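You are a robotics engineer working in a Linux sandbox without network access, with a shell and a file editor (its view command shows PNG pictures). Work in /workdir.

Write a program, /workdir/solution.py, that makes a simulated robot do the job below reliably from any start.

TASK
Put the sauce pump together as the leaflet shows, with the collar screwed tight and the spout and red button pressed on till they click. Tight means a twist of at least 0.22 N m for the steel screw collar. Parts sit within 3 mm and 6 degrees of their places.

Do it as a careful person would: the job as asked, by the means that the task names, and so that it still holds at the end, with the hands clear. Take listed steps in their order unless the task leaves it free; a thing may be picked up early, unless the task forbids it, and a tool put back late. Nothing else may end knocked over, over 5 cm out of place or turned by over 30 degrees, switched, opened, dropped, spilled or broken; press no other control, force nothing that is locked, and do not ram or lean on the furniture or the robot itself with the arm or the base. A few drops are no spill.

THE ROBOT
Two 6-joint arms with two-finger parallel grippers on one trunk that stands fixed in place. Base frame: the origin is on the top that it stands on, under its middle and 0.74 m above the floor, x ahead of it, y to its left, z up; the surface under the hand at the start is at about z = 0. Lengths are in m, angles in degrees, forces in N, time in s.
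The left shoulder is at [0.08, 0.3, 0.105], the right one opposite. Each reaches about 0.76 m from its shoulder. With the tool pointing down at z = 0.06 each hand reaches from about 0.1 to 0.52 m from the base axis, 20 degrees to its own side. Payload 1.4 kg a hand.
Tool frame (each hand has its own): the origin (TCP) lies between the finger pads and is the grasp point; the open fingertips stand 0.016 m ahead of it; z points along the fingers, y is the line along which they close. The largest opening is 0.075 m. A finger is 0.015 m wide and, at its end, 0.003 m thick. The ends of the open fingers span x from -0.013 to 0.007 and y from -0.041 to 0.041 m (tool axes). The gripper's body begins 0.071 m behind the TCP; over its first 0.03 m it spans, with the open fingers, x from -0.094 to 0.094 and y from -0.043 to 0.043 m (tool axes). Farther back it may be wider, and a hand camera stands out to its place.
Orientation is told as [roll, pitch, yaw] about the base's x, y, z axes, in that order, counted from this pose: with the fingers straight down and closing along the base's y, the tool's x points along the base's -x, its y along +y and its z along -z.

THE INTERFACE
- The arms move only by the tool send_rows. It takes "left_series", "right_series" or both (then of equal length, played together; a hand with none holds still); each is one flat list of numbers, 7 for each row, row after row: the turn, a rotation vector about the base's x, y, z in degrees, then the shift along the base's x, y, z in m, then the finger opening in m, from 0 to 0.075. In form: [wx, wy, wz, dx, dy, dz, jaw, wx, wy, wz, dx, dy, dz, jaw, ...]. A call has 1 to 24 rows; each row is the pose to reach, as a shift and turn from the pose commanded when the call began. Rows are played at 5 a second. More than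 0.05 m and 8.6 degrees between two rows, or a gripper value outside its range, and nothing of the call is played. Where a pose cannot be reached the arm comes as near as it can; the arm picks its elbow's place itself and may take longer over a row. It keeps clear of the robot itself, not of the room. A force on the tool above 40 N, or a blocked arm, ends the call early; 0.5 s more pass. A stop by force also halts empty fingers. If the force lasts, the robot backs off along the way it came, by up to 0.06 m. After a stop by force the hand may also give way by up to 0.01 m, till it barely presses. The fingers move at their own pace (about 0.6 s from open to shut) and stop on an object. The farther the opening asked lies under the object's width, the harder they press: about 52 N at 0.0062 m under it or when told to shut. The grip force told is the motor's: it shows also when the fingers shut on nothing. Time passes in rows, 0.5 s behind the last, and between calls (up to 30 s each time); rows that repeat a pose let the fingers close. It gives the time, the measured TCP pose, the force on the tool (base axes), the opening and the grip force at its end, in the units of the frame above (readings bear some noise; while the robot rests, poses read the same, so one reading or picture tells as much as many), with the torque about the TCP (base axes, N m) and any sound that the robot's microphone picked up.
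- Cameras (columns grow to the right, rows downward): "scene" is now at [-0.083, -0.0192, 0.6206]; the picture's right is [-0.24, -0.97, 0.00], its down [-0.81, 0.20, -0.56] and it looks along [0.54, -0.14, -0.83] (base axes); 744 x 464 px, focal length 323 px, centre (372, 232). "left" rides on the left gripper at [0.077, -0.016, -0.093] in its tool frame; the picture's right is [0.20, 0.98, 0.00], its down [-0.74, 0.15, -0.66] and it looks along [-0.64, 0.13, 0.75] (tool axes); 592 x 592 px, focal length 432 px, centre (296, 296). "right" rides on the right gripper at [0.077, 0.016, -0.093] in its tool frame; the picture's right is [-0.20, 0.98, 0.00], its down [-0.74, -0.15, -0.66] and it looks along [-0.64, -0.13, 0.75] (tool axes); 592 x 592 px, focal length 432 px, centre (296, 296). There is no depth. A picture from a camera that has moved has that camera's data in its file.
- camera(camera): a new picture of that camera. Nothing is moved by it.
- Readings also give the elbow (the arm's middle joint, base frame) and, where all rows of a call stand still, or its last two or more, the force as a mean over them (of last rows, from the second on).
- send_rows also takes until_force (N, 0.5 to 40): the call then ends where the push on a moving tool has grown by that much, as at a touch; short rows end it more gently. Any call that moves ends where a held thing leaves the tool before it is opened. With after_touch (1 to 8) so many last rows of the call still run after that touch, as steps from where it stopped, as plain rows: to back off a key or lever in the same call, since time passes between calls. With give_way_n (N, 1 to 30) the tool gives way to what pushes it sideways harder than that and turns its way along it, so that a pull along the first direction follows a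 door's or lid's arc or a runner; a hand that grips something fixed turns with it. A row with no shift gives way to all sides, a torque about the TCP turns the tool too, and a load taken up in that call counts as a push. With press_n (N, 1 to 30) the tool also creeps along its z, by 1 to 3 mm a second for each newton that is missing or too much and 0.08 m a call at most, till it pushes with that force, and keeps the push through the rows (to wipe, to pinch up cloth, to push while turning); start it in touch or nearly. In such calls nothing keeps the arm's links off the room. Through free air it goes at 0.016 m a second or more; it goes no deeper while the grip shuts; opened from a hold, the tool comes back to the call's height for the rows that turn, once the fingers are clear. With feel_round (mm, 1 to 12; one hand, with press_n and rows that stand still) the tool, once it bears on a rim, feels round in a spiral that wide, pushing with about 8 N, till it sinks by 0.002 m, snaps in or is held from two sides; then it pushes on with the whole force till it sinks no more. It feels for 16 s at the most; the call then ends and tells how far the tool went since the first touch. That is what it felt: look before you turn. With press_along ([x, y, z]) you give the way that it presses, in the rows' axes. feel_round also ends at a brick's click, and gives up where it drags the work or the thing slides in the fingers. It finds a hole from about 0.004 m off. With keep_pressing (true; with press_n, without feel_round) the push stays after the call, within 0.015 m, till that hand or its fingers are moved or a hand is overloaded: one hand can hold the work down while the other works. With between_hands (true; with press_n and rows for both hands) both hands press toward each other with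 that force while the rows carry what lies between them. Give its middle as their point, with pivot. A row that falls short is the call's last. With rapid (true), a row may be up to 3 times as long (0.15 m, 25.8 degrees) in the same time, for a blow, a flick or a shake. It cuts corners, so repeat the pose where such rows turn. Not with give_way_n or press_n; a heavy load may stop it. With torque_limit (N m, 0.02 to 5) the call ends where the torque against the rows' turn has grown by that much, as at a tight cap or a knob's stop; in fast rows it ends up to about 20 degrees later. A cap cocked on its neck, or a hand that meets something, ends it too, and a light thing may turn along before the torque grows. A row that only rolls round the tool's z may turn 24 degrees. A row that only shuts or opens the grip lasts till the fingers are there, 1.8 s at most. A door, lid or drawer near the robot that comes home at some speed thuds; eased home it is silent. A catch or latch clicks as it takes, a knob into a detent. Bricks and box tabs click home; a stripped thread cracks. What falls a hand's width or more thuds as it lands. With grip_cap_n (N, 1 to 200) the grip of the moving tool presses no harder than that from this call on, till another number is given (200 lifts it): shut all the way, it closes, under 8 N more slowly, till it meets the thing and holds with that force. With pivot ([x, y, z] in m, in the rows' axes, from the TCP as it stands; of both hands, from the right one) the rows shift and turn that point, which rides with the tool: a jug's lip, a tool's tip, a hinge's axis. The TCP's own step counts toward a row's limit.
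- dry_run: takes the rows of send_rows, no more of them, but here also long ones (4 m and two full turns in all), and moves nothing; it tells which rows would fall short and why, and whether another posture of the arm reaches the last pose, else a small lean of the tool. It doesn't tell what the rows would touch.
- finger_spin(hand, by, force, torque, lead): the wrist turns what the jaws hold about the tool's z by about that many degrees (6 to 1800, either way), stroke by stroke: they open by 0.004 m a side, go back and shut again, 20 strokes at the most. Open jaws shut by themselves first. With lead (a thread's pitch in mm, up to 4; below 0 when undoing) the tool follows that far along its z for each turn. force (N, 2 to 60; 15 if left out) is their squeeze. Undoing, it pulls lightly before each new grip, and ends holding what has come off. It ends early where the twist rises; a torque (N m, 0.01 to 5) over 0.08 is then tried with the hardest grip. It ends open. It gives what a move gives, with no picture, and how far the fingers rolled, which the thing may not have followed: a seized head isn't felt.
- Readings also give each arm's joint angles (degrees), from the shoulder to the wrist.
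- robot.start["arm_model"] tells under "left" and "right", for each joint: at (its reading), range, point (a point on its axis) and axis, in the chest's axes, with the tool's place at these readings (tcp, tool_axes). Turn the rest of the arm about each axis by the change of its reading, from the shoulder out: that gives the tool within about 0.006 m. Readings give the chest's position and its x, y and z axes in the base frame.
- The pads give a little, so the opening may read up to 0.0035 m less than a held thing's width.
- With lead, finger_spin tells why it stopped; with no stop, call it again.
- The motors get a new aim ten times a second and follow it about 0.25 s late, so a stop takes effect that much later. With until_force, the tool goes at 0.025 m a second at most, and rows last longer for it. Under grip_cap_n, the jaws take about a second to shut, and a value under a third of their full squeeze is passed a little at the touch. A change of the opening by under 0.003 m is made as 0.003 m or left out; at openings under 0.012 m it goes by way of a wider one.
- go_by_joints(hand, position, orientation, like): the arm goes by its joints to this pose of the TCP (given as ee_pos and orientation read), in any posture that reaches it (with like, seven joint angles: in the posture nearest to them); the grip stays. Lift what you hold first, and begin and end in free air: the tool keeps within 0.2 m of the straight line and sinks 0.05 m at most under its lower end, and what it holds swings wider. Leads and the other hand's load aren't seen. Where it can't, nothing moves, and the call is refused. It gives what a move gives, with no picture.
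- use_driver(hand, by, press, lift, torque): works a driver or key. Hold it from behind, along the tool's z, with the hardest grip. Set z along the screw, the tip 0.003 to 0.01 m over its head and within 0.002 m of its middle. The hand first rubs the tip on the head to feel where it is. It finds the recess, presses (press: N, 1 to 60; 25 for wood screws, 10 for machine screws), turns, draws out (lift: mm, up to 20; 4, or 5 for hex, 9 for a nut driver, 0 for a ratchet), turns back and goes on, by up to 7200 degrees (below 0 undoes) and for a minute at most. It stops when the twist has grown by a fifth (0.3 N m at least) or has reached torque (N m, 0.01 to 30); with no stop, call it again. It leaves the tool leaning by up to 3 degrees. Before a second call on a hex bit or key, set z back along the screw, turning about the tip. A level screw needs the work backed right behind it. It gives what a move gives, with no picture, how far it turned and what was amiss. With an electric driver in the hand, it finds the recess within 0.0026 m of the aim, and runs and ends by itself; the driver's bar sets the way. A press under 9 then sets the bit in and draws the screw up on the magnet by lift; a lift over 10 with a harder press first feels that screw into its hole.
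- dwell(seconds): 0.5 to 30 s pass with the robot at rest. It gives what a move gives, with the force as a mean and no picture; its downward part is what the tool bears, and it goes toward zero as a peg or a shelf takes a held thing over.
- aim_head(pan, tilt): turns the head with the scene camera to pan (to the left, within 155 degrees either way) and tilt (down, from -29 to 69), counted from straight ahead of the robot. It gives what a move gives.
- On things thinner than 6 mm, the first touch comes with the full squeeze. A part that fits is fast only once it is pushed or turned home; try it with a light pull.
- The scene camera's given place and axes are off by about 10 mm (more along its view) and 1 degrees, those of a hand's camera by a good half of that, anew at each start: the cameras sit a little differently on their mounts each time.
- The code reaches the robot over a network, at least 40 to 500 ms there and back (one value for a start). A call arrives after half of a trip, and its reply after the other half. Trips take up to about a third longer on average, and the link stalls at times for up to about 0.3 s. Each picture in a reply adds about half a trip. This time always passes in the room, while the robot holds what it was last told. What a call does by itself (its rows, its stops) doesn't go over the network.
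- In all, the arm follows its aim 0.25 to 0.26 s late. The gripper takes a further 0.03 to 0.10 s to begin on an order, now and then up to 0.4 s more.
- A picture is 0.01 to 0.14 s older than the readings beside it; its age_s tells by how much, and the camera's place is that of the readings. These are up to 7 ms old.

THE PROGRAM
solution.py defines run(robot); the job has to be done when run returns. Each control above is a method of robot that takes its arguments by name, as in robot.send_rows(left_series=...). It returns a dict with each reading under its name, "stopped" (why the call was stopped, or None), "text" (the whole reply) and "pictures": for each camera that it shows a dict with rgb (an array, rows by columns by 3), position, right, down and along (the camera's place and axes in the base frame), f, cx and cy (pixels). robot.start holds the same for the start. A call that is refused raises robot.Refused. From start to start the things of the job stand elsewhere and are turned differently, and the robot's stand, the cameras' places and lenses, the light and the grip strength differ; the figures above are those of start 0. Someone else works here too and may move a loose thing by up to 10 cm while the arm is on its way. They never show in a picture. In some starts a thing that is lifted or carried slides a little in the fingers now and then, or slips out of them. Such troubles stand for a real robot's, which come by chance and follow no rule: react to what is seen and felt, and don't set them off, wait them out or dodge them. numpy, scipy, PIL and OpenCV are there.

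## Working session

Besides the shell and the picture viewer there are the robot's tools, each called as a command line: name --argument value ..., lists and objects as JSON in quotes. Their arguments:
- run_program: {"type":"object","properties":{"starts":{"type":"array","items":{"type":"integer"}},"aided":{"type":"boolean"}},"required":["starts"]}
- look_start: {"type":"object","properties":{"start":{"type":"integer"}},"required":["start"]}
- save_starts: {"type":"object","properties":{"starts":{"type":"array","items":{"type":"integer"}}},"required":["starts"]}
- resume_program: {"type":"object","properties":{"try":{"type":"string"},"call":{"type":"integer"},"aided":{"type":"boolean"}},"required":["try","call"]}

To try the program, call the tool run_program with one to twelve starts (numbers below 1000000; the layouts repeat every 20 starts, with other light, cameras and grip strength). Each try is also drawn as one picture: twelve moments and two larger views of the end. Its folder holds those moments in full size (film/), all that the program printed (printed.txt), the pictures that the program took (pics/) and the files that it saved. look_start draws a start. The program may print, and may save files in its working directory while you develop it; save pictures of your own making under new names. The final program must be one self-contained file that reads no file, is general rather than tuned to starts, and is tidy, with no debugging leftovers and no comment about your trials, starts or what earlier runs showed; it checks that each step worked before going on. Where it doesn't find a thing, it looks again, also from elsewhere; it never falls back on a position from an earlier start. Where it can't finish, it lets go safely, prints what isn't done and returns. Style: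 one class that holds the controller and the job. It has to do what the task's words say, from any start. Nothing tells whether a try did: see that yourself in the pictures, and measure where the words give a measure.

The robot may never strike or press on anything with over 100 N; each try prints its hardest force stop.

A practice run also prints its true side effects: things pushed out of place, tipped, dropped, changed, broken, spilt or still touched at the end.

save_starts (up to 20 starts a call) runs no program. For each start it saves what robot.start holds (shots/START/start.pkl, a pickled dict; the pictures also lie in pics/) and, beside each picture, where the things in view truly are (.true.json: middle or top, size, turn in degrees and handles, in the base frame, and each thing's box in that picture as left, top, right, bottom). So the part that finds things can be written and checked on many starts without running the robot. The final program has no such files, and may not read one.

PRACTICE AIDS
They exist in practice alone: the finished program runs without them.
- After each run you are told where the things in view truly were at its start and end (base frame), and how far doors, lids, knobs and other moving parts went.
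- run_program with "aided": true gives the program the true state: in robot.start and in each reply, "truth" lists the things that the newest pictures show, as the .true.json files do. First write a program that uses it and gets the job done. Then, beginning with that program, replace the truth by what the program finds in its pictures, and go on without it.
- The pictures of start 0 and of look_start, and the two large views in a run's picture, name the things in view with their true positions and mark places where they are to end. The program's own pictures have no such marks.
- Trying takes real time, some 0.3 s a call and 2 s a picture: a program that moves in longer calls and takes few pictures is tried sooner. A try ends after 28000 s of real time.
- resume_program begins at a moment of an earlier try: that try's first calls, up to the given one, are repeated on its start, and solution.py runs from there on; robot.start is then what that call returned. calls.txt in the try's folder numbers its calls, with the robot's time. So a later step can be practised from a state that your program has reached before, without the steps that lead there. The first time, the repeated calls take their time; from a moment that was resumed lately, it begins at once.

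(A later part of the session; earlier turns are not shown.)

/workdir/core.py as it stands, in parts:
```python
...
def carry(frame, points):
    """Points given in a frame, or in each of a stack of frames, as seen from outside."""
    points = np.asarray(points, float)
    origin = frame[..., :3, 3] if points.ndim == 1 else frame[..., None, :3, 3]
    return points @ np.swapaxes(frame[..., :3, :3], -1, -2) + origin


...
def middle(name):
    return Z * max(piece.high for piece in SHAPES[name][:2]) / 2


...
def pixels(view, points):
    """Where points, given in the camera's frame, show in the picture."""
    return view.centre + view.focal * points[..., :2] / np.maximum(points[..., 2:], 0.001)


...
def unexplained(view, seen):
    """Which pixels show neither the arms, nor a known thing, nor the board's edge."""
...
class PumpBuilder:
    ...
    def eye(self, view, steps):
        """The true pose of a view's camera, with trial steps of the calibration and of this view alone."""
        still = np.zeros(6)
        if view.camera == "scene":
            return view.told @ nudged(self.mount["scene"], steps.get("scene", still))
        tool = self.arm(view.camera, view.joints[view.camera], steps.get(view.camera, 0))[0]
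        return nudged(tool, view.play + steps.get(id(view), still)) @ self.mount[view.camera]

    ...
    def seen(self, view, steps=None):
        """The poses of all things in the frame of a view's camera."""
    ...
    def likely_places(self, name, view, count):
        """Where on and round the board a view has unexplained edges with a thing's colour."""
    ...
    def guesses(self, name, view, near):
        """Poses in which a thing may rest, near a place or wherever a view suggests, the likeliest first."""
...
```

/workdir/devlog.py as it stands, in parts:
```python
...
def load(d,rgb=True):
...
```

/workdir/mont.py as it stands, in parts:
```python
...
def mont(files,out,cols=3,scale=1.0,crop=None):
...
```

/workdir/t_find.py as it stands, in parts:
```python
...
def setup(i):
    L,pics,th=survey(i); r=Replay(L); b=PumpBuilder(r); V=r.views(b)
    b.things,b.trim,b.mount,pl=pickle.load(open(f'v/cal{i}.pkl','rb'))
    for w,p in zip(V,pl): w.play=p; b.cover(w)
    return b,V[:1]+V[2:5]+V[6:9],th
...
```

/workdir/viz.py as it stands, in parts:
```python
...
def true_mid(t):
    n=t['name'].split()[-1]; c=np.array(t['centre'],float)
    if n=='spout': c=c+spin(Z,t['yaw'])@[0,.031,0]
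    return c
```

```bash
cd /workdir && cat src/b_vision.py
```

```text
# ------------------------------------------------------------------------------------------- pictures

def told_pose(picture):
    axes = np.array([picture["right"], picture["down"], picture["along"]]).T
    return pose(picture["position"], Rotation.from_matrix(axes).as_matrix())


def new_view(camera, picture):
    """A picture ready for use. Its cover holds the depth at which the robot's arms hide the room."""
    rgb = np.asarray(picture["rgb"], np.float32)
    return SimpleNamespace(camera=camera, rgb=rgb, told=told_pose(picture), focal=picture["f"], layers={},
                           centre=np.array([picture["cx"], picture["cy"]]) - 0.5,
                           cover=np.full(rgb.shape[:2], 9, np.float32))


def layer(make):
    """Keep what a function makes of a view with that view."""
    def kept(view, *arguments):
        if (make, arguments) not in view.layers:
            view.layers[make, arguments] = make(view, *arguments)
        return view.layers[make, arguments]
    return kept


def blur(image, sigma):
    return cv2.GaussianBlur(image, (0, 0), sigma)


def disc(radius):
    return cv2.getStructuringElement(cv2.MORPH_ELLIPSE, (2 * int(radius) + 1,) * 2)


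def ramp(value, low, high):
    return np.clip((value - low) / (high - low), 0, 1)


def rounded(value):
    """The nearest power of the root of two, so that like sizes share their tables."""
    return 2 ** (np.round(2 * np.log2(value)) / 2)


def slopes(image):
    return [np.atleast_3d(cv2.Sobel(image, cv2.CV_32F, *order)) / 8 for order in ((1, 0), (0, 1))]


def sample(image, spots):
    flat = spots.astype(np.float32).reshape(-1, spots.shape[-2], 2)
    values = cv2.remap(image, flat, None, cv2.INTER_LINEAR, borderMode=cv2.BORDER_REPLICATE)
    return values.reshape(spots.shape[:-1] + values.shape[2:])


def pixels(view, points):
    """Where points, given in the camera's frame, show in the picture."""
    return view.centre + view.focal * points[..., :2] / np.maximum(points[..., 2:], 0.001)


def in_sight(view, points):
    spots = pixels(view, points)
    inside = ((spots > 4) & (spots < 2 * view.centre - 4)).all(-1) & (points[..., 2] > 0.02)
    spots = np.where(inside[..., None], np.round(spots), 0).astype(int)
    return inside & (points[..., 2] < view.cover[spots[..., 1], spots[..., 0]])


def zoom(view, frame):
    """Pixels for each mm at a thing, given in the camera's frame."""
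    return rounded(view.focal / max(norm(frame[:3, 3]), 0.08) / 1000)


@layer
def tone(view):
    return blur(16 * np.sqrt(view.rgb + 4), 0.7)


@layer
def coils(view, scale):
    """Near 1 where strong edges lie close together, as on the spring."""
    busy = ramp(np.hypot(*slopes(tone(view))).mean(2), 3, 10)
    busy = cv2.morphologyEx(busy, cv2.MORPH_CLOSE, disc(1 + 2.5 * scale))
    return cv2.morphologyEx(busy, cv2.MORPH_OPEN, disc(1 + 6 * scale))


@layer
def edge_image(view, spring, scale):
    return blur(coils(view, scale), 0.5 + scale)[..., None] * np.float32(100 + 100 * scale) if spring else tone(view)


@layer
def grain(view, spring, scale, sigma):
    """The edges' direction as cosine and sine of the double angle, fading where there is no clear edge."""
    across, down = slopes(blur(edge_image(view, spring, scale), sigma / 2))
    field = np.stack([(across ** 2 - down ** 2).sum(2), 2 * (across * down).sum(2)], 2)
    field /= (across ** 2 + down ** 2).sum(2, keepdims=True) + np.float32(40 / max(sigma, 1))
    return blur(field, sigma)


@layer
def colours(view):
    """How well each pixel suits each of the things' colours, from 0 to 1."""
    red, green, blue = cv2.split(blur(view.rgb, 0.6))
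    top = np.maximum(np.maximum(red, green), blue)
    out = {"red": ramp((red - np.maximum(green, blue)) / (red + 20), 0.15, 0.35),
           "green": ramp((green - (red + blue) / 2) / (green + 20), 0.07, 0.14),
           "blue": ramp((blue - red) / (blue + 20), 0.27, 0.45),
           "black": ramp(top / np.percentile(top, 70), 0.56, 0.4)}
    out["pale"] = 1 - np.maximum.reduce(list(out.values()))
    out["steel"] = 1 - np.maximum(np.maximum(out["red"], out["blue"]), (out["black"] + out["green"]) / 2)
    return {name: image.astype(np.float32) for name, image in out.items()}


COLOUR = {"board": "green", "leaflet": "pale", "jar": "steel", "lid": "black", "barrel": "pale", "rest": "pale",
          "ball": "steel", "spring": "steel", "piston": "blue", "collar": "steel", "spout": "black", "button": "red"}


@layer
def suits(view, name, scale):
    return colours(view)[COLOUR[name]] * (coils(view, scale) if name == "spring" else 1)


def cover_hull(view, points, margin):
    """Note that the convex body round these points, given in the camera's frame, hides what is behind it."""
    if points[:, 2].min() > 0.005:
        hull = cv2.convexHull(np.clip(pixels(view, points), -9000, 9000).round().astype(np.int32))
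        mask = cv2.fillConvexPoly(np.zeros(view.cover.shape, np.uint8), hull, 1)
        cv2.polylines(mask, [hull], True, 1, 1 + 2 * int(margin))
        view.cover[(mask > 0) & (view.cover > points[:, 2].mean())] = points[:, 2].mean()


def cover_beads(view, centres, radii):
    for centre, spot, radius in zip(centres, pixels(view, centres), radii):
        if centre[2] > radius + 0.02 and np.abs(spot).max() < 3000:
            mask = np.zeros(view.cover.shape, np.uint8)
            cv2.circle(mask, spot.round().astype(int), int(2 + view.focal * radius / centre[2]), 1, -1)
            view.cover[(mask > 0) & (view.cover > centre[2])] = centre[2]


# ------------------------------------------------------------------------------------------- outlines

def hidden(name, eye, points):
    """Which points the thing hides from the eye, all given in the thing's frame."""
    out = np.zeros(len(points), bool)
    for piece in SHAPES[name] if name != "ball" else ():
        start = within(piece, points)
        ray = within(piece, eye) - start + 1e-9
        low = np.array([-piece.a - piece.radius, -piece.b - piece.radius, piece.low]) + 0.0003
        high = np.array([piece.a + piece.radius, piece.b + piece.radius, piece.high]) - 0.0003
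        ends = np.array([low - start, high - start]) / ray
        enter, leave = np.maximum(ends.min(0).max(1), 0), np.minimum(ends.max(0).min(1), 1)
        hit = np.flatnonzero(leave > enter)
        if len(hit):
            inside = start[hit, :2] + np.linspace(enter[hit], leave[hit], 9)[..., None] * ray[hit, :2]
            out[hit] |= (norm(np.maximum(np.abs(inside) - (piece.a, piece.b), 0), axis=2) < piece.radius - 0.0003).any(0)
    return out


def outline(name, eye, step):
    """Points on the edges and contours of a thing that an eye sees, and the directions of the lines there."""
    if name == "ball":
        round_about = rim(0.008, 0, 0, step)[1]
        ray = unit(eye - middle(name))
        axes = np.array([unit(np.cross(ray, Z)), np.cross(ray, unit(np.cross(ray, Z)))])
        return middle(name) + 0.008 * round_about @ axes, np.cross(ray, round_about @ axes)
    points, lines = [], []
    for piece in SHAPES[name]:
        here, along = [], []
        rims = [(piece.radius, piece.high), (piece.bore, piece.high), (piece.radius, piece.low)]
        for radius, height in rims[:3 if piece.high - piece.low > 0.0015 else 2]:
            if radius:
                ring, normals = rim(radius, piece.a, piece.b, step)
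                here.append(at_height(ring, height))
                along.append(at_height(normals[:, ::-1] * (-1, 1), 0))
        heights = np.linspace(piece.low, piece.high, 2 * int((piece.high - piece.low) / step) + 1)[1::2]
        for corner, side in product(set(product((piece.a, -piece.a), (piece.b, -piece.b))), (1, -1)):
            ray = within(piece, eye)[:2] - corner
            angle = np.arctan2(ray[1], ray[0]) + side * np.arccos(min(piece.radius / norm(ray), 1))
            normal = np.array([np.cos(angle), np.sin(angle)])
            if (normal * corner >= 0).all():
                here.append(np.c_[np.tile(corner + piece.radius * normal, (len(heights), 1)), heights])
                along.append(np.tile(Z, (len(heights), 1)))
        points.append(without(piece, np.vstack(here)))
        lines.append(without(piece, np.vstack(along)) - without(piece, np.zeros(3)))
    points, lines = np.vstack(points), np.vstack(lines)
    shown = ~hidden(name, eye, points)
    return points[shown], lines[shown]


def unhidden(view, seen, name, points):
    """Which points of a thing show, with all things' poses given in the camera's frame."""
    points = carry(seen[name], points)
    shown, ray = in_sight(view, points), unit(carry(seen[name], middle(name)))
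    for other, frame in seen.items():
        near = norm(np.cross(carry(frame, middle(other)), ray)) < size(other) + 1.5 * size(name)
        if near and other not in (name, "board"):
            back = inv(frame)
            shown &= ~hidden(other, back[:3, 3], carry(back, points))
    return shown


def traced(view, seen, name):
    """A thing's visible outline: the points in its own frame, their pixels, and the normals in the picture."""
    frame = seen[name]
    spacing = (2.5 if view.camera == "scene" else 4) * (3 if name in ("board", "leaflet") else 1)
    points, lines = outline(name, inv(frame)[:3, 3], spacing / zoom(view, frame) / 1000)
    shown = unhidden(view, seen, name, points)
    points, lines = points[shown], lines[shown]
    spots = pixels(view, carry(frame, points))
    along = unit(pixels(view, carry(frame, points + lines * 1e-4)) - spots)
    return points, spots, along[:, ::-1] * (1, -1)


def agreement(field, spots, normals):
    """How well the picture's edges run along an outline at each of its points, from -1 to 1."""
    doubled = np.c_[normals[:, 0] ** 2 - normals[:, 1] ** 2, 2 * normals[:, 0] * normals[:, 1]]
    return (sample(field, spots) * doubled).sum(-1)


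def nearest_edges(image, spots, normals, reach):
    """For each outline point, the offset along its normal to the best edge within reach, and its strength."""
    steps = np.arange(-reach - 2, reach + 3)
    across = spots[:, None] + steps[:, None] * normals[:, None]
    profile = sum(np.atleast_3d(sample(image, across + side * normals[:, None, ::-1] * (1, -1))) for side in (-1.5, 0, 1.5))
    slope = norm(profile[:, 2:] - profile[:, :-2], axis=2) / 6
    before, here, after = slope[:, :-2], slope[:, 1:-1], slope[:, 2:]
    peak = (here >= before) & (here > after)
    offset = steps[2:-2] + peak * (before - after) / np.minimum(before - 2 * here + after, -1e-6) / 2
    best = np.arange(len(spots)), (peak * here / (here + 8) * np.exp(-1.4 * (offset / reach) ** 2)).argmax(1)
    return offset[best], (here * peak)[best]


def misfit_colour(view, seen, name, frames):
    """The share of a thing's visible surface that has the wrong colour, for each pose in the camera's frame."""
    points = core(name)
    points = points[unhidden(view, seen, name, points)]
    if not len(points):
        return 0
    return 1 - sample(suits(view, name, zoom(view, seen[name])), pixels(view, carry(frames, points))).mean(-1)


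def evidence(view, seen, name, frames, blurred_by):
    """How much speaks for a thing standing at each of several nearby poses, given in the camera's frame."""
    points, _, normals = traced(view, seen, name)
    if len(points) < 6:
        return np.zeros(len(frames))
    scale = zoom(view, seen[name])
    field = grain(view, name == "spring", scale if name == "spring" else 0, rounded(max(blurred_by * scale, 0.8)))
    fit = agreement(field, pixels(view, carry(frames, points)), normals).mean(-1)
    return len(points) * (fit - 0.2 - 0.7 * misfit_colour(view, seen, name, frames))


def support(view, seen, name):
    """The share of a thing's visible outline that lies on edges of the picture, and the number of its points."""
    _, spots, normals = traced(view, seen, name)
    if len(spots) < 6:
        return 0, 0
    scale = zoom(view, seen[name])
    source = (True, scale) if name == "spring" else (False, 0)
    slack = 1 + scale * (1 if name == "spring" else 0.25)
    offset, strength = nearest_edges(edge_image(view, *source), spots, normals, int(slack + 1.5))
    along = agreement(grain(view, *source, 1), spots + offset[:, None] * normals, normals)
    share = (ramp(np.abs(offset), slack + 0.5, slack - 0.5) * ramp(strength, 1, 3) * ramp(along, 0, 0.2)).mean()
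    return share * (1 - ramp(misfit_colour(view, seen, name, seen[name]), 0.25, 0.9)), len(spots)


def adjust(layout, spreads, names, reaches, start):
    """Fit unknowns of the given spreads so that the named things' outlines fall on the pictures' edges.

    layout turns stacks of trial values, keyed like spreads, into views with the things' poses in their cameras' frames.
    """
    spread = np.concatenate(list(spreads.values()))
    cuts = np.cumsum([len(values) for values in spreads.values()])[:-1]
    state = np.concatenate([start.get(key, 0 * values) for key, values in spreads.items()]) / np.maximum(spread, 1e-9)
    probes = np.eye(len(spread) + 1)[:, 1:] / 1000
    for reach in reaches:
        rows = [np.zeros((0, len(spread) + 2))]
        for view, stacks in layout(dict(zip(spreads, np.split((state + probes) * spread, cuts, 1)))):
            stacks = {name: np.broadcast_to(frames, (len(probes), 4, 4)) for name, frames in stacks.items()}
            seen = {name: frames[0] for name, frames in stacks.items()}
            for name in names:
                points, spots, normals = traced(view, seen, name)
                if len(points):
                    image = edge_image(view, name == "spring", zoom(view, seen[name]) if name == "spring" else 0)
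                    near = max(2, reach // 2) if view.camera == "scene" else reach
                    moved = ((pixels(view, carry(stacks[name][1:], points)) - spots) * normals).sum(-1).T * 1000
                    offset, strength = nearest_edges(image, spots, normals, near)
                    scatter = max(near / 4, 0.6) * (3 if name == "spring" else 1)
                    rows.append(np.c_[moved / scatter, offset / scatter, strength])
        rows, change = np.vstack(rows), np.zeros(len(spread))
        slope, offset, strength = rows[:, :-2], rows[:, -2], rows[:, -1]
        for softness in (4, 2, 1.5, 1.5, 1.5):
            weight = strength / (strength + 6) / (1 + ((offset - slope @ change) / softness) ** 2) ** 2 / 3
            change = np.linalg.solve(slope.T @ (slope * weight[:, None]) + np.eye(len(spread)), slope.T @ (weight * offset) - state)
        state += change
    return dict(zip(spreads, np.split(state * spread, cuts)))


def finger_misfit(view, mount, opening, spots):
    """The distance in pixels from these spots to the fingers' outline, as a camera on this mount sees it."""
    gaps = []
    for finger in pixels(view, carry(inv(mount), finger_corners(opening)[:, :-1].reshape(-1, 3))).reshape(2, -1, 4, 2):
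        for corners in np.concatenate([finger[:-1], finger[1:]], 1):
            hull = corners[cv2.convexHull(corners.astype(np.float32), returnPoints=False)[:, 0]]
            normals = unit(np.roll(hull, -1, 0) - hull)[:, ::-1] * (1, -1)
            gaps.append((spots @ normals.T - (normals * hull).sum(1)).max(1))
    return np.min(gaps, 0)


def find_mount(view, told, opening):
    """Where a hand camera truly sits on its tool, from the outline of the dark fingers on a light ground."""
    light = blur(view.rgb.max(2), 0.6)
    level = cv2.threshold(light.astype(np.uint8), 0, 1, cv2.THRESH_OTSU)[0]
    labels = cv2.connectedComponents(cv2.morphologyEx(np.uint8(light < level), cv2.MORPH_OPEN, disc(2)))[1]
    fingers = np.isin(labels, labels[-150:-30]) & (labels > 0)
    spots = np.vstack(cv2.findContours(np.uint8(fingers), cv2.RETR_LIST, cv2.CHAIN_APPROX_NONE)[0])[::3, 0].astype(float)
    spots = spots[((spots > (5, 120)) & (spots < 2 * view.centre - (5, 120))).all(1)]
    normals = unit(sample(np.dstack(slopes(light)), spots))
    offset, strength = nearest_edges(light, spots, normals, 3)
    spots = (spots + offset[:, None] * normals)[strength > 8]
    spread, state = np.array([0.005] * 3 + [0.4] * 3), np.zeros(6)
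    for scatter in (30, 15, 8, 4, 2, 1):
        def residuals(trial):
            gap = finger_misfit(view, nudged(told, trial * spread), opening, spots) / scatter
            return np.r_[0.6 * gap / np.sqrt(1 + gap ** 2), trial]
        state = least_squares(residuals, state, max_nfev=8).x
    return nudged(told, state * spread), np.mean(np.abs(residuals(state)[:-6]) < 0.4)


def on_level(view, eye, spots, height):
    """Where the rays through these pixels meet a level plane."""
    rays = at_height((spots - view.centre) / view.focal, 1) @ eye[:3, :3].T
    return eye[:3, 3] + rays * ((height - eye[2, 3]) / rays[:, 2:])


def square(step, count):
    """Level shifts of up to so many steps each way."""
    steps = step * np.arange(-count, count + 1)
    return at_height(np.array(list(product(steps, steps))), 0)


def attitudes(name, board, place, fineness):
    """The ways in which a thing may rest near a place: upright, lying, or tipped over the board's edge."""
    period = {"jar": 180, "lid": 180, "spout": 360}.get(name)
    upright = spin(Z, np.arange(0, period, fineness) if period else np.zeros(1))
    depth, outward = board_edge(board, place)
    floors = {BOARD_TOP * (depth + slack > 0) for slack in (-0.015, 0.015)}
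    turns = [(turn, floor) for turn in upright for floor in floors]
    if name in ("barrel", "spring", "piston"):
        lying = spin(Z, np.arange(0, 360, fineness)) @ spin(Y, {"barrel": 87.7, "spring": 90, "piston": 95.3}[name])
        turns += [(turn, floor) for turn in lying for floor in floors]
    if -size(name) - 0.02 < depth < 0.02:
        tips = {"jar": (9,), "lid": (9,), "spout": (16,), "collar": (21,), "button": (30,)}.get(name, (30, 42, 54, 66))
        turns += [(spin(np.cross(Z, outward), tip) @ turn, 0) for turn in upright for tip in tips if name not in ("ball", "rest")]
    return [laid(name, pose(turn=turn), floor) for turn, floor in turns]


def can_rest(name, frame, things):
    """Whether a thing could stay in this pose: borne by the board or the table, and inside nothing else."""
    points = carry(frame, np.vstack(skin(name)))
    depth = board_edge(things["board"], carry(frame, middle(name)))[0]
    sunk = (floor_under(things["board"], points, 0.005) - points[:, 2]).max() + SHAPES[name][0].low
    borne = depth > -0.012 if lowest(name, frame) > BOARD_TOP / 2 else depth < 0.004 and sunk < 0.005
    return borne and all(distance(other, carry(inv(things[other]), points)).min() > -0.008
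                         for other in things if other not in (name, "board"))


def unexplained(view, seen):
    """Which pixels show neither the arms, nor a known thing, nor the board's edge."""
    mask = np.uint8(view.cover < 1)
    for name, frame in seen.items():
        for points in skin(name):
            points = carry(frame, points)
            if (points[:, 2] > 0.02).any():
                spots = np.clip(pixels(view, points), -9000, 9000).round().astype(np.int32)
                if name == "board":
                    for ring in np.split(spots, 2):
                        cv2.polylines(mask, [cv2.convexHull(ring)], True, 1, 3)
                else:
                    cv2.fillConvexPoly(mask, cv2.convexHull(spots), 1)
    return cv2.dilate(mask, disc(3)) == 0
```

```bash
cd /workdir && cat src/c_motion.py src/d_see.py
```

```text
# ------------------------------------------------------------------------------------------ the robot

def stance(hand, swing, reach, height, lean, roll=0):
    """A tool pose told from the arm's foot; swing and roll count towards the other arm."""
    swing, roll = -SIDE[hand] * swing, -SIDE[hand] * roll
    return pose(arm_foot(hand) + spin(Z, swing) @ (reach * X) + height * Z, tool_turn(swing, lean) @ spin(Z, roll))


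PARKED = (0, 0.26, 0.35, 53)
SURVEY = ((25, 0.22, 0.24, 27, 0), (65, 0.24, 0.23, 27, 40), (45, 0.31, 0.22, 23, -40))
LANDMARKS = ("board", "leaflet")
SCENE_SPREAD = np.array([0.01, 0.01, 0.015, 1, 1, 1])
ARM_SPREAD = np.array([1, 0.7, 0.7, 5, 1, 3, 0.003, 0.003, 0.003])
PLAY_SPREAD = np.array([0.001, 0.001, 0.001, 0.3, 0.3, 0.3])


class PumpBuilder:
    """Holds what is known of the arms and the things, and does the job."""

    def __init__(self, robot):
        self.robot, self.reading = robot, robot.start
        self.opening = dict.fromkeys(SIDE, OPEN)
        self.first_joints = {hand: self.joints(hand) for hand in SIDE}
        self.trim = {hand: np.zeros(9) for hand in SIDE}  # six joint offsets and a shift of the arm
        self.told_mount = {hand: inv(self.read_tool(hand)) @ told_pose(robot.start["pictures"][hand]) for hand in SIDE}
        self.mount = {"scene": np.eye(4), **self.told_mount}
        self.things = {}  # name: pose
        self.built = []  # the names of the parts that are in their places
        self.load = None  # the hand that holds a part, its name, and its pose in the tool frame
        self.heard = ""

    # ---- readings and true poses

    def act(self, control, **arguments):
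        self.reading = getattr(self.robot, control)(**arguments)
        self.heard += self.reading["text"]
        return self.reading["stopped"]

    def read_tool(self, hand):
        turn = Rotation.from_euler("xyz", self.reading[hand + "_orientation"], degrees=True).as_matrix()
        return pose(self.reading[hand + "_ee_pos"], turn @ tool_turn(0, 0))

    def joints(self, hand):
        return inverse(pose(-arm_foot(hand)) @ self.read_tool(hand))

    def foot(self, hand, trim):
        """Where the arm stands, given that its joint offsets leave the start place of the tool as read."""
        first = self.first_joints[hand]
        return arm_foot(hand) + trim[..., 6:] + (forward(first)[0] - forward(first + trim[..., :6])[0])[..., :3, 3]

    def arm(self, hand, joints, step=0):
        """The true tool pose and the true places of the joints at these joint readings."""
        trim = self.trim[hand] + step
        foot, (tool, places) = self.foot(hand, trim), forward(joints + trim[..., :6])
        return pose(foot) @ tool, places + foot[..., None, :]

    def tool(self, hand):
        return self.arm(hand, self.joints(hand))[0]

    def solve(self, hand, tool):
        """The joint readings at which the tool truly has this pose."""
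        return inverse(pose(-self.foot(hand, self.trim[hand])) @ tool) - self.trim[hand][:6]

    # ---- moves

    def play(self, hand, joints, **options):
        """Go through these joint readings, one for each row. Tells why the robot stopped early, if it did."""
        for first in range(0, len(joints), 24):
            now, aims = self.read_tool(hand), pose(arm_foot(hand)) @ forward(joints[first:first + 24])[0]
            if np.isnan(aims).any():
                raise RuntimeError(f"the {hand} hand can't reach that far")
            rows = np.c_[vector_of(aims[:, :3, :3] @ now[:3, :3].T), aims[:, :3, 3] - now[:3, 3],
                         np.full(len(aims), self.opening[hand])]
            if self.act("send_rows", **{hand + "_series": rows.ravel().tolist()}, **options):
                break
        return self.reading["stopped"]

    def glide(self, hand, goal, step=0.025, rest=1, **options):
        """Move the tool in a straight line."""
        here = self.tool(hand)
        count = 1 + int(max(norm((goal - here)[:3, 3]) / step, norm(vector_of(goal @ inv(here))) / 6))
        shares = np.minimum(np.arange(1, count + rest + 1) / count, 1)
        return self.play(hand, self.solve(hand, between(here, goal, shares)), **options)

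    def swing(self, hand, stops):
        """Move the arm by its joints through these readings."""
        way = joint_way([self.joints(hand), *stops], 0.035)
        return self.play(hand, np.vstack([way[1:], way[-1:]]))

    # ---- seeing

    def look(self, camera):
        view = new_view(camera, self.robot.camera(camera=camera)["pictures"][camera])
        view.joints = {hand: self.joints(hand) for hand in SIDE}
        view.openings = {hand: self.reading[hand + "_width"] for hand in SIDE}
        view.play = np.zeros(6)
        self.cover(view)
        return view

    def eye(self, view, steps):
        """The true pose of a view's camera, with trial steps of the calibration and of this view alone."""
        still = np.zeros(6)
        if view.camera == "scene":
            return view.told @ nudged(self.mount["scene"], steps.get("scene", still))
        tool = self.arm(view.camera, view.joints[view.camera], steps.get(view.camera, 0))[0]
        return nudged(tool, view.play + steps.get(id(view), still)) @ self.mount[view.camera]

    def cover(self, view):
        """Mark where the arms are in the way."""
        view.cover[:] = 9
        back = inv(self.eye(view, {}))
        for hand in SIDE:
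            tool, places = self.arm(hand, view.joints[hand])
            for finger in carry(back @ tool, finger_corners(view.openings[hand]).reshape(-1, 3)).reshape(2, -1, 4, 3):
                for corners in np.concatenate([finger[:-1], finger[1:]], 1):
                    cover_hull(view, corners, 3 if hand == view.camera else 4)
            if hand == view.camera:
                view.cover[-100:] = 0
            else:
                for frame, beads_here in ((tool, body_beads(hand)), (np.eye(4), link_beads(places))):
                    cover_beads(view, carry(back @ frame, beads_here[:, :3]), np.minimum(beads_here[:, 3] + 0.004, 0.042))

    def moved(self, name, step):
        """A thing's pose after a step; what is loose stays on its ground."""
        frame = nudged(self.things[name], step, middle(name))
        return frame if name in self.built else laid(name, frame, lowest(name, self.things[name]))

    def regripped(self, step):
        return nudged(self.load.grip, step, Z * inv(self.load.grip)[2, 3])

    def seen(self, view, steps=None):
        """The poses of all things in the frame of a view's camera."""
        steps = steps or {}
        frames = {name: self.moved(name, steps[name]) if name in steps else frame for name, frame in self.things.items()}
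        if self.load:
            grip = self.regripped(steps.get(self.load.name, np.zeros(6)))
            frames[self.load.name] = self.arm(self.load.hand, view.joints[self.load.hand])[0] @ grip
        back = inv(self.eye(view, steps))
        return {name: back @ frame for name, frame in frames.items()}

    def freedom(self, name, shift=0.01):
        """How far a thing's pose may be off, in place and turn."""
        if self.load and name == self.load.name:
            return np.array([0.004, 0.001, 0.004, 1.5, 6, 1.5])
        if name in self.built:
            return np.array([shift, shift, 0.002, 0.7, 0.7, 5])
        tip = 10 * (2 < slant(self.things[name]) < 80)
        return np.array([shift, shift, 0, tip, tip, 10])

    def estimate(self, views, names, reaches, more, start):
        """The steps that fit the named things, and any more unknowns, to the views."""
        spreads = {**{name: self.freedom(name) for name in names}, **more}
        return adjust(lambda trial: [(view, self.seen(view, trial)) for view in views], spreads, names, reaches, start)

    def fit(self, views, names, reaches=(8, 5, 3, 3), more=None, start=None):
        steps = self.estimate(views, names, reaches, more or {}, start or {})
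        for key, step in steps.items():
            if key == "scene":
                self.mount[key] = nudged(self.mount[key], step)
            elif key in SIDE:
                self.trim[key] = self.trim[key] + step
            elif key in self.things:
                self.things[key] = self.moved(key, step)
            elif key in names:
                self.load.grip = self.regripped(step)
        for view in views:
            view.play = view.play + steps.get(id(view), 0)

    def shows(self, views, names, steps=None):
        """The share of these things' outlines that the views bear out, and the number of points looked at."""
        shares, counts = np.array([support(view, self.seen(view, steps), name) for view in views for name in names]).T
        return shares @ counts / max(counts.sum(), 1), counts.sum()

    def likely_places(self, name, view, count):
        """Where on and round the board a view has unexplained edges with a thing's colour."""
        places = np.array(list(product(np.arange(-0.25, 0.25, 0.005), np.arange(-0.5, 0.5, 0.005), [BOARD_TOP])))
        places = carry(self.things["board"], places) + middle(name)
        points = carry(inv(self.eye(view, {})), places)
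        shown = in_sight(view, points) & (places[:, 0] > 0.08) & (np.abs(places[:, 1]) < 0.56)
        if shown.any():
            scale = zoom(view, pose(np.median(points[shown], 0)))
            busy = ramp(norm(np.dstack(slopes(tone(view))), axis=2), 3, 9)
            cue = blur(busy, 4 * scale) * suits(view, name, scale) * (unexplained(view, self.seen(view)) + np.float32(0.12))
            width = {"jar": 35, "lid": 25, "barrel": 14}.get(name, 9)
            score = sample(blur(cue, width * scale), pixels(view, points)[None])[0] * shown
            for _ in range(count):
                if score.max() > 0.02:
                    yield places[score.argmax()]
                    score *= norm(places - places[score.argmax()], axis=1) > 0.025 + size(name) / 3

    def guesses(self, name, view, near):
        """Poses in which a thing may rest, near a place or wherever a view suggests, the likeliest first."""
        step = 0.0015 + 0.043 * size(name)
        shifts, best = pose(square(step, 12 if name in ("barrel", "piston") else 8)), {}
        seen, eye = self.seen(view), self.eye(view, {})
        count = 5 if COLOUR[name] in ("pale", "steel") else 3
        for index, place in enumerate(self.likely_places(name, view, count) if near is None else [near]):
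            for attitude in attitudes(name, self.things["board"], place, np.degrees(2 * step / size(name))):
                centre, ray = carry(attitude, middle(name)), place - eye[:3, 3]
                base = pose(place + ray * (centre - place)[2] / ray[2] - centre) @ attitude
                score = evidence(view, {**seen, name: inv(eye) @ base}, name, inv(eye) @ shifts @ base, 640 * step)
                kind = index, round(centre[2], 3), bearing(attitude[:3, 2]) // 120 * (slant(attitude) > 80)
                if score.max() > best.get(kind, (-np.inf,))[0]:
                    best[kind] = score.max(), shifts[score.argmax()] @ base
        ranked = sorted(best.values(), key=lambda guess: -guess[0])
        return (frame for _, frame in ranked if can_rest(name, frame, self.things))

    def find(self, name, views, near=None):
        """Search the first view for a thing and check the guesses in all views. Tells whether it was found."""
        self.things.pop(name, None)
        results = []
        for self.things[name] in islice(self.guesses(name, views[0], near), 8):
            self.fit(views, [name], (12, 8, 4, 3))
            share, count = self.shows(views, [name])
            frame = self.things.pop(name)
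            if can_rest(name, frame, self.things):
                results.append((count * (share - 0.35) * (1.1 if slant(frame) < 1 else 1), share, frame))
        weight, share, frame = max(results, key=lambda result: result[0], default=(0, 0, None))
        self.note = (round(weight), round(float(share), 2))
        if share > 0.45 and weight > 4:
            self.things[name] = frame
        return name in self.things

    def read_label(self, views):
        """Turn the jar's pose round if its label is on the other side. Tells how clear that is."""
        patch = np.array(list(product(np.linspace(-0.03, 0.03, 9), [-0.0505], np.linspace(0.05, 0.07, 5))))
        vote = 0
        for view, side in product(views, (1, -1)):
            seen, points = self.seen(view), patch * (1, side, 1)
            facing = max(-side * unit(inv(seen["jar"])[:3, 3] - points[22])[1] - 0.1, 0)
            red = sample(colours(view)["red"], pixels(view, carry(seen["jar"], points))[None])[0]
            vote += side * facing * ((red - 0.2) * unhidden(view, seen, "jar", points)).mean()
        if vote < 0:
            self.things["jar"] = self.things["jar"] @ turned(Z, 180)
        return abs(vote)

    def find_board(self, view):
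        """The board, whose known size also corrects the scene camera, and the leaflet behind it."""
        green = cv2.morphologyEx(np.uint8(colours(view)["green"] > 0.5), cv2.MORPH_OPEN, disc(2))
        _, labels, stats, _ = cv2.connectedComponentsWithStats(green)
        areas = stats[:, cv2.CC_STAT_AREA] * (np.arange(len(stats)) > 0)
        spots = np.argwhere(np.isin(labels, np.flatnonzero(areas > max(areas.max() / 10, 500))))[:, ::-1]
        if not len(spots):
            return False
        centre, _, angle = cv2.minAreaRect(on_level(view, view.told, spots, BOARD_TOP)[:, :2].astype(np.float32))
        self.things["board"] = pose((*centre, 0), spin(Z, wrapped(angle, 90)))
        self.fit([view], ["board"], (20, 12, 6, 4), {"scene": SCENE_SPREAD})
        seen, back, trials = self.seen(view), inv(self.eye(view, {})), []
        for side, yaw in product((-0.2, 0, 0.2), range(-12, 13, 3)):
            base = pose(self.things["board"][:3, 3] + (0.18, side, 0), spin(Z, yaw))
            frames = pose(square(0.006, 17)) @ base
            score = evidence(view, {**seen, "leaflet": back @ base}, "leaflet", back @ frames, 4)
            trials.append((score.max(), frames[score.argmax()]))
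        self.things["leaflet"] = max(trials, key=lambda trial: trial[0])[1]
        self.fit([view], ["board", "leaflet"], (10, 6, 4), {"scene": SCENE_SPREAD})
        return self.shows([view], ["board"])[0] > 0.4

    def rough_trim(self, views):
        """Search for an arm's joint offsets: steps under which its views show the known things, or None."""
        hand, names, draw = views[0].camera, list(self.things), np.random.default_rng(0)
        spread = ARM_SPREAD + np.r_[1, np.zeros(5), 0.01, 0.01, 0]
        spreads = {hand: spread} | dict.fromkeys(names, np.zeros(6)) | {id(view): PLAY_SPREAD for view in views}
        for _ in range(4):
            best = np.zeros((1, 9))
            for width, blurred_by in ((1, 14), (0.5, 11), (0.3, 8), (0.15, 5), (0.08, 3)):
                trials, score = draw.choice(best, 1500) + width * spread * draw.normal(size=(1500, 9)), 0
                for view in views:
                    seen, stacks = self.seen(view, {hand: best[0]}), self.seen(view, {hand: trials})
                    score += sum(evidence(view, seen, name, stacks[name], blurred_by) * (1 + 2 * (name in LANDMARKS))
                                 for name in names)
                best = trials[np.argsort(-score)[:15]]
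            steps = self.estimate(views, names, (16, 12, 8, 5, 4), spreads, {hand: best[0]})
            self.note += [round(min(self.shows([view], names, steps)[0] for view in views), 2)]
            if min(self.shows([view], names, steps)[0] for view in views) > 0.4:
                return {key: step for key, step in steps.items() if key not in names}
        return None

    def calibrate(self, scene, views):
        """Fit both arms' joint offsets, the scene camera and the known things to all these views at once."""
        start = {}; self.note = []
        for hand in SIDE:
            start.update(self.rough_trim([view for view in views if view.camera == hand]) or {})
            if hand not in start:
                return False
        spreads = {name: self.freedom(name, 0.05) for name in self.things} | {id(view): PLAY_SPREAD for view in views}
        spreads |= {"scene": SCENE_SPREAD, "left": ARM_SPREAD, "right": ARM_SPREAD}
        self.fit([scene, *views], list(self.things), (8, 6, 4, 3, 3), spreads, start)
        for view in (scene, *views):
            self.cover(view)
        return True
```

```bash
cd /workdir; cat build.py dev.py devlog.py data.py viz.py t_cal.py t_find.py exp/survey.py mont.py tr.py
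```

```text
import sys,glob
src=''.join(open(f).read() for f in sorted(glob.glob('/workdir/src/[a-z]_*.py')))
open('/workdir/core.py','w').write(src)
if len(sys.argv)>1:
    src+='\n\nimport sys; sys.path.insert(0,"/workdir")\n'+open('/workdir/dev.py').read()+'\n'+(open(sys.argv[2]).read() if len(sys.argv)>2 else '')
open('/workdir/solution.py','w').write(src)
from devlog import Logged
import pickle, numpy as np
class Logged:
    """dev only: records every call and reply"""
    def __init__(s, robot):
        s._r=robot; s.start=robot.start; s.Refused=robot.Refused; s._f=open('log.pkl','wb'); s.n=0; s.truth=robot.start.get('truth')
        s._put('start',{},robot.start)
    def _put(s,name,kw,r):
        d={k:v for k,v in r.items() if k!='pictures'}
        d['pictures']={c:{k:v for k,v in p.items() if k!='rgb'} for c,p in r.get('pictures',{}).items()}
        pickle.dump((s.n,name,kw,d),s._f); s._f.flush()
    def __getattr__(s,name):
        def call(**kw):
            s.n+=1
            r=getattr(s._r,name)(**kw); s._put(name,kw,r); s.truth=r.get('truth',s.truth); return r
        return call
def load(d,rgb=True):
    import glob,cv2,re
    out=[]; f=open(d+'/log.pkl','rb')
    while True:
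        try: out.append(pickle.load(f))
        except EOFError: break
    if rgb:
        fs={}
        for p in sorted(glob.glob(d+'/pics/*.png'),key=lambda p:int(p.split('/')[-1].split('_')[0])): fs.setdefault(p[:-4].split('_')[-1],[]).append(p)
        for n,name,kw,r in out:
            for c,p in r['pictures'].items():
                if fs.get(c): p['file']=fs[c].pop(0)
    return out
def rgb(p):
    import cv2
    return dict(p,rgb=cv2.imread(p['file'])[:,:,::-1].copy())
import glob, numpy as np
from devlog import load, rgb
DIRS={int(d.split('start')[1])%20:d for d in sorted(glob.glob('/workdir/runs/00[456]_start*'))}
def survey(i):
    L=load(DIRS[i]); pics=[(c,p,r) for n,nm,kw,r in L[1:] for c,p in r['pictures'].items()]
    th={}
    for n,nm,kw,r in L:
        for t in r.get('truth') or []: th[t['name'].split()[-1]]=t
    return L,pics,th
from core import *
from devlog import rgb
def draw(b,view,names=None,sc=2,steps=None,cover=False):
    im=view.rgb[:,:,::-1].astype(np.uint8).copy()
    if cover: im[view.cover<5]=im[view.cover<5]//2+np.uint8([60,0,0])
    im=cv2.resize(im,None,fx=sc,fy=sc,interpolation=cv2.INTER_CUBIC); seen=b.seen(view,steps)
    for n in names or seen:
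        for u in traced(view,seen,n)[1]: cv2.circle(im,tuple(np.round(((u+.5)*sc-.5)*16).astype(int)),int(16*.45*max(1,sc/2)),(255,0,255),-1,cv2.LINE_AA,4)
    return im
class Replay:
    """feeds logged pictures to a builder"""
    def __init__(s,L): s.L=L; s.start=dict(L[0][3]); s.pics=[]; last=s.start
    def views(s,b):
        out=[]
        for n,nm,kw,r in s.L[1:]:
            if 'left_ee_pos' in r: b.reading=r
            for c,p in r['pictures'].items():
                s.cur={'pictures':{c:rgb(p)}}; out.append(b.look(c))
        return out
    def camera(s,camera): return s.cur
def true_mid(t):
    n=t['name'].split()[-1]; c=np.array(t['centre'],float)
    if n=='spout': c=c+spin(Z,t['yaw'])@[0,.031,0]
    return c
from viz import *; from data import *; from mont import mont; import time,sys,pickle
np.set_printoptions(suppress=True,precision=1,linewidth=200)
from multiprocessing import Pool
cv2.setNumThreads(1)
def one(i):
    L,pics,th=survey(i); r=Replay(L); b=PumpBuilder(r); V=r.views(b); v=V[0]; t=time.time()
    for k in (1,5): h=V[k].camera; b.mount[h]=find_mount(V[k],b.told_mount[h],V[k].openings[h])[0]
    H=V[2:5]+V[6:9]
    for w in H: b.cover(w)
    ok=b.find_board(v)
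    for n in ('lid','jar'): b.find(n,[v])
    ok=b.calibrate(v,H)
    o=f"{i} {ok} {np.array(b.note)*100} "+' '.join(f"{n[:3]} {b.shows(H,[n])[0]:.2f} {((b.things[n][:2,3]-th[n]['centre'][:2]+(n=='leaflet')*np.array([.0965,0]))*1000)}" for n in b.things)
    o+=f" L{b.trim['left']*np.r_[[1]*6,[1000]*3]} R{b.trim['right']*np.r_[[1]*6,[1000]*3]} {time.time()-t:.0f}s"
    mont([draw(b,w,sc=1,cover=True) for w in H],f'v/c{i}.png',3)
    for w in V: w.layers={}
    pickle.dump((b.things,b.trim,b.mount,[w.play for w in V]),open(f'v/cal{i}.pkl','wb'))
    return o
if __name__=='__main__':
    with Pool(2) as p:
        for s in p.imap(one,list(map(int,sys.argv[1:])) or range(20)): print(s,flush=True)
from viz import *; from data import *; from mont import mont; import time,sys,pickle
np.set_printoptions(suppress=True,precision=1,linewidth=150)
from multiprocessing import Pool
cv2.setNumThreads(1)
def setup(i):
    L,pics,th=survey(i); r=Replay(L); b=PumpBuilder(r); V=r.views(b)
    b.things,b.trim,b.mount,pl=pickle.load(open(f'v/cal{i}.pkl','rb'))
    for w,p in zip(V,pl): w.play=p; b.cover(w)
    return b,V[:1]+V[2:5]+V[6:9],th
def one(i):
    b,V,th=setup(i); t=time.time()
    B=b.things['board']; tb=pose((*th['board']['centre'][:2],0),spin(Z,th['board']['yaw']+90)); W=tb@inv(B)
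    o=[f"{i}"]
    for n in ('lid','jar','button','piston','spout','barrel','collar','rest','spring'):
        f=b.find(n,V)
        if not f: o.append(f'{n}:NONE{b.note}'); continue
        if n=='jar': o.append(f'({b.read_label(V):.2f})')
        F=W@b.things[n]; e=norm(carry(F,middle(n))-true_mid(th[n]))*1000; de=slant(F)-th[n]['tilt']
        dy=wrapped(bearing(F[:3,0])-th[n]['yaw'],180 if n=='lid' else 360) if n in('jar','lid','spout') else 0
        o.append(f"{n[:3]} {b.note[1]:.2f}"+(f" **e{e:.0f} t{de:.0f} y{dy:.0f}" if e>4 or abs(de)>4 or abs(dy)>3 else ''))
    cv2.imwrite(f'v/f{i}.png',draw(b,V[0],cover=True)[200:770,120:1440]); mont([draw(b,w,sc=1) for w in V[1:]],f'v/c{i}.png',3)
    pickle.dump(b.things,open(f'v/things{i}.pkl','wb'))
    return ' '.join(o)+f' {time.time()-t:.0f}s'
if __name__=='__main__':
    with Pool(2) as p:
        for s in p.imap(one,list(map(int,sys.argv[1:])) or range(20)): print(s,flush=True)
def run(robot):
    b=PumpBuilder(Logged(robot))
    for hand in SIDE:
        t=b.tool(hand)
        b.play(hand,b.solve(hand,np.array([pose(t[:3,3]+Z*h,tool_turn(0,l)) for h,l in ((.02,1),(.04,4),(.06,10),(.08,16),(.11,22))])))
        b.swing(hand,[b.solve(hand,stance(hand,*PARKED))])
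    b.act('aim_head',pan=0,tilt=55)
    b.camera('scene')
    for hand in SIDE:
        b.camera(hand)
        for s in SURVEY:
            r=b.swing(hand,[b.solve(hand,stance(hand,*s))])
            if r: print(hand,s,r)
            b.camera(hand)
        b.swing(hand,[b.solve(hand,stance(hand,*PARKED))])
    b.camera('scene')
import sys,cv2,numpy as np,glob,os
def mont(files,out,cols=3,scale=1.0,crop=None):
    ims=[]
    for f in files:
        im=cv2.imread(f) if isinstance(f,str) else f
        if crop: im=im[crop[1]:crop[3],crop[0]:crop[2]]
        if scale!=1: im=cv2.resize(im,None,fx=scale,fy=scale,interpolation=cv2.INTER_AREA if scale<1 else cv2.INTER_CUBIC)
        im=im.copy()
        if isinstance(f,str): cv2.putText(im,os.path.basename(f)[:-4],(3,14),0,0.5,(0,255,255),1)
        ims.append(im)
    H=max(i.shape[0] for i in ims);W=max(i.shape[1] for i in ims)
    rows=(len(ims)+cols-1)//cols
    o=np.zeros((rows*H,cols*W,3),np.uint8)
    for k,i in enumerate(ims): o[k//cols*H:k//cols*H+i.shape[0],k%cols*W:k%cols*W+i.shape[1]]=i
    cv2.imwrite(out,o)
if __name__=='__main__':
    d=sys.argv[1]; cols=int(sys.argv[2]); sc=float(sys.argv[3])
    fs=[]
    for a in sys.argv[4:]: fs+=sorted(glob.glob(f'{d}/pics/{int(a):03d}_*.png'))
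    mont(fs,'/workdir/v/m.png',cols,sc)
import json
def truth(i):
    th={}
    for c in ['scene','left','right']:
        for t in json.load(open(f'/workdir/shots/{i}/pics/000_{c}.true.json'))['things']:
            th.setdefault(t['name'].split()[-1],t)
    return th
```

View /workdir/start0/pics/000_scene.png

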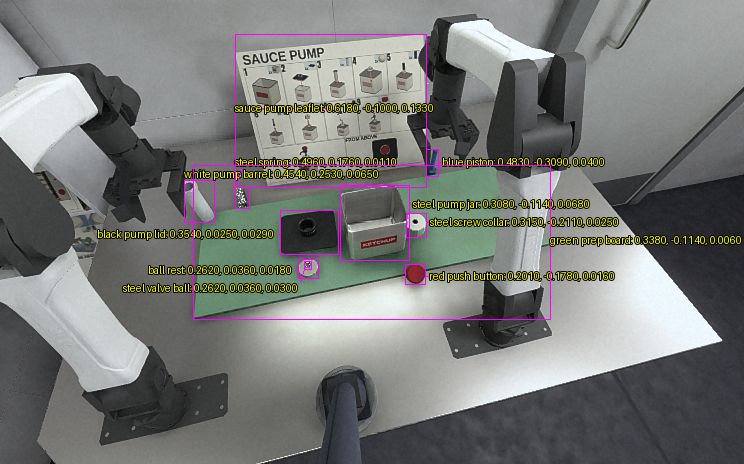

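```bash
cd /workdir && export OMP_NUM_THREADS=1 OPENBLAS_NUM_THREADS=1 && python3 build.py && cat > t_x.py <<'E'
from t_find import *
def two(i):
    b,V,th=setup(i)
    T=pickle.load(open(f'v/things{i}.pkl','rb'))
    for n in ('lid','jar','button','piston','spout','barrel'):
        if n in T: b.things[n]=T[n]
    tm=true_mid(th['collar'])
    P=list(b.likely_places('collar',V[0],8))
    G=list(islice(b.guesses('collar',V[0],None),8))
    return f"{i} seeds {[int(norm(p-tm)*1000) for p in P]} guesses {[int(norm(carry(g,middle('collar'))-tm)*1000) for g in G]}"
with Pool(2) as p:
    for s in p.imap(two,range(20)): print(s,flush=True)
E
python3 t_x.py
```

```text
0 seeds [432, 252, 154, 12, 30, 225, 413, 260] guesses [3, 3, 254, 176, 444, 158, 446]
1 seeds [358, 46, 289, 242, 155, 18, 65, 96] guesses [284, 262, 134, 262, 60, 67, 360]
2 seeds [347, 466, 15, 23, 313, 702, 371, 447] guesses [3, 3, 461, 315, 313, 341, 342]
3 seeds [352, 432, 421, 553, 16, 303, 315, 274] guesses [5, 423, 443, 535, 541]
4 seeds [388, 346, 496, 450, 378, 312, 278, 364] guesses [358, 453, 349, 394, 393, 515]
5 seeds [384, 351, 385, 316, 411, 13, 522, 633] guesses [348, 359, 409, 334, 371]
6 seeds [37, 479, 204, 167, 250, 173, 29, 26] guesses [18, 193, 482, 488, 228, 142]
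7 seeds [441, 603, 484, 361, 309, 6, 440, 617] guesses [488, 430, 325, 321, 345, 622, 623]
8 seeds [544, 451, 449, 456, 670, 392, 342, 612] guesses [454, 553, 554, 681, 673]
9 seeds [182, 34, 128, 151, 161, 92, 29, 30] guesses [17, 146, 199, 184, 111, 174, 118]
10 seeds [340, 351, 393, 14, 214, 24, 24, 284] guesses [391, 3, 212, 336, 219, 338, 352]
11 seeds [413, 486, 449, 613, 479, 470, 31, 406] guesses [464, 442, 479, 404, 633]
12 seeds [403, 356, 533, 457, 4, 406, 293, 320] guesses [2, 379, 458, 369, 368, 543]
13 seeds [388, 628, 467, 423, 466, 616, 14, 365] guesses [468, 419, 448, 383, 648]
14 seeds [393, 337, 501, 373, 439, 10, 319, 755] guesses [445, 375, 373, 377, 317, 342, 508]
15 seeds [189, 205, 343, 598, 154, 14, 213, 21] guesses [178, 183, 342, 170, 171, 583]
16 seeds [547, 545, 489, 318, 2, 201, 33, 498] guesses [4, 492, 332, 526, 559, 330, 562]
17 seeds [355, 424, 684, 463, 16, 499, 391, 422] guesses [2, 462, 437, 345, 701, 694]
18 seeds [550, 447, 10, 67, 43, 563, 25, 29] guesses [2, 451, 563, 559, 22, 70]
19 seeds [472, 709, 395, 482, 468, 15, 471, 560] guesses [472, 466, 383, 700, 696]
```

```bash
cd /workdir && export OMP_NUM_THREADS=1 OPENBLAS_NUM_THREADS=1 && cat > t_x.py <<'E'
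from t_find import *
ims=[]
for i in (4,8,11,1):
    b,V,th=setup(i)
    T=pickle.load(open(f'v/things{i}.pkl','rb'))
    for n in ('lid','jar','button','piston','spout','barrel'):
        if n in T: b.things[n]=T[n]
    v=V[0]; im=v.rgb[:,:,::-1].astype(np.uint8).copy()
    im[~unexplained(v,b.seen(v))]//=2
    for k,p in enumerate(b.likely_places('collar',v,8)):
        u=pixels(v,carry(inv(b.eye(v,{})),p)); cv2.putText(im,str(k),tuple(u.astype(int)-[4,-4]),0,.45,(0,255,255),1)
    ims.append(im[90:400])
mont(ims,'v/m.png',2)
E
python3 t_x.py
```

```text
(no output)
```

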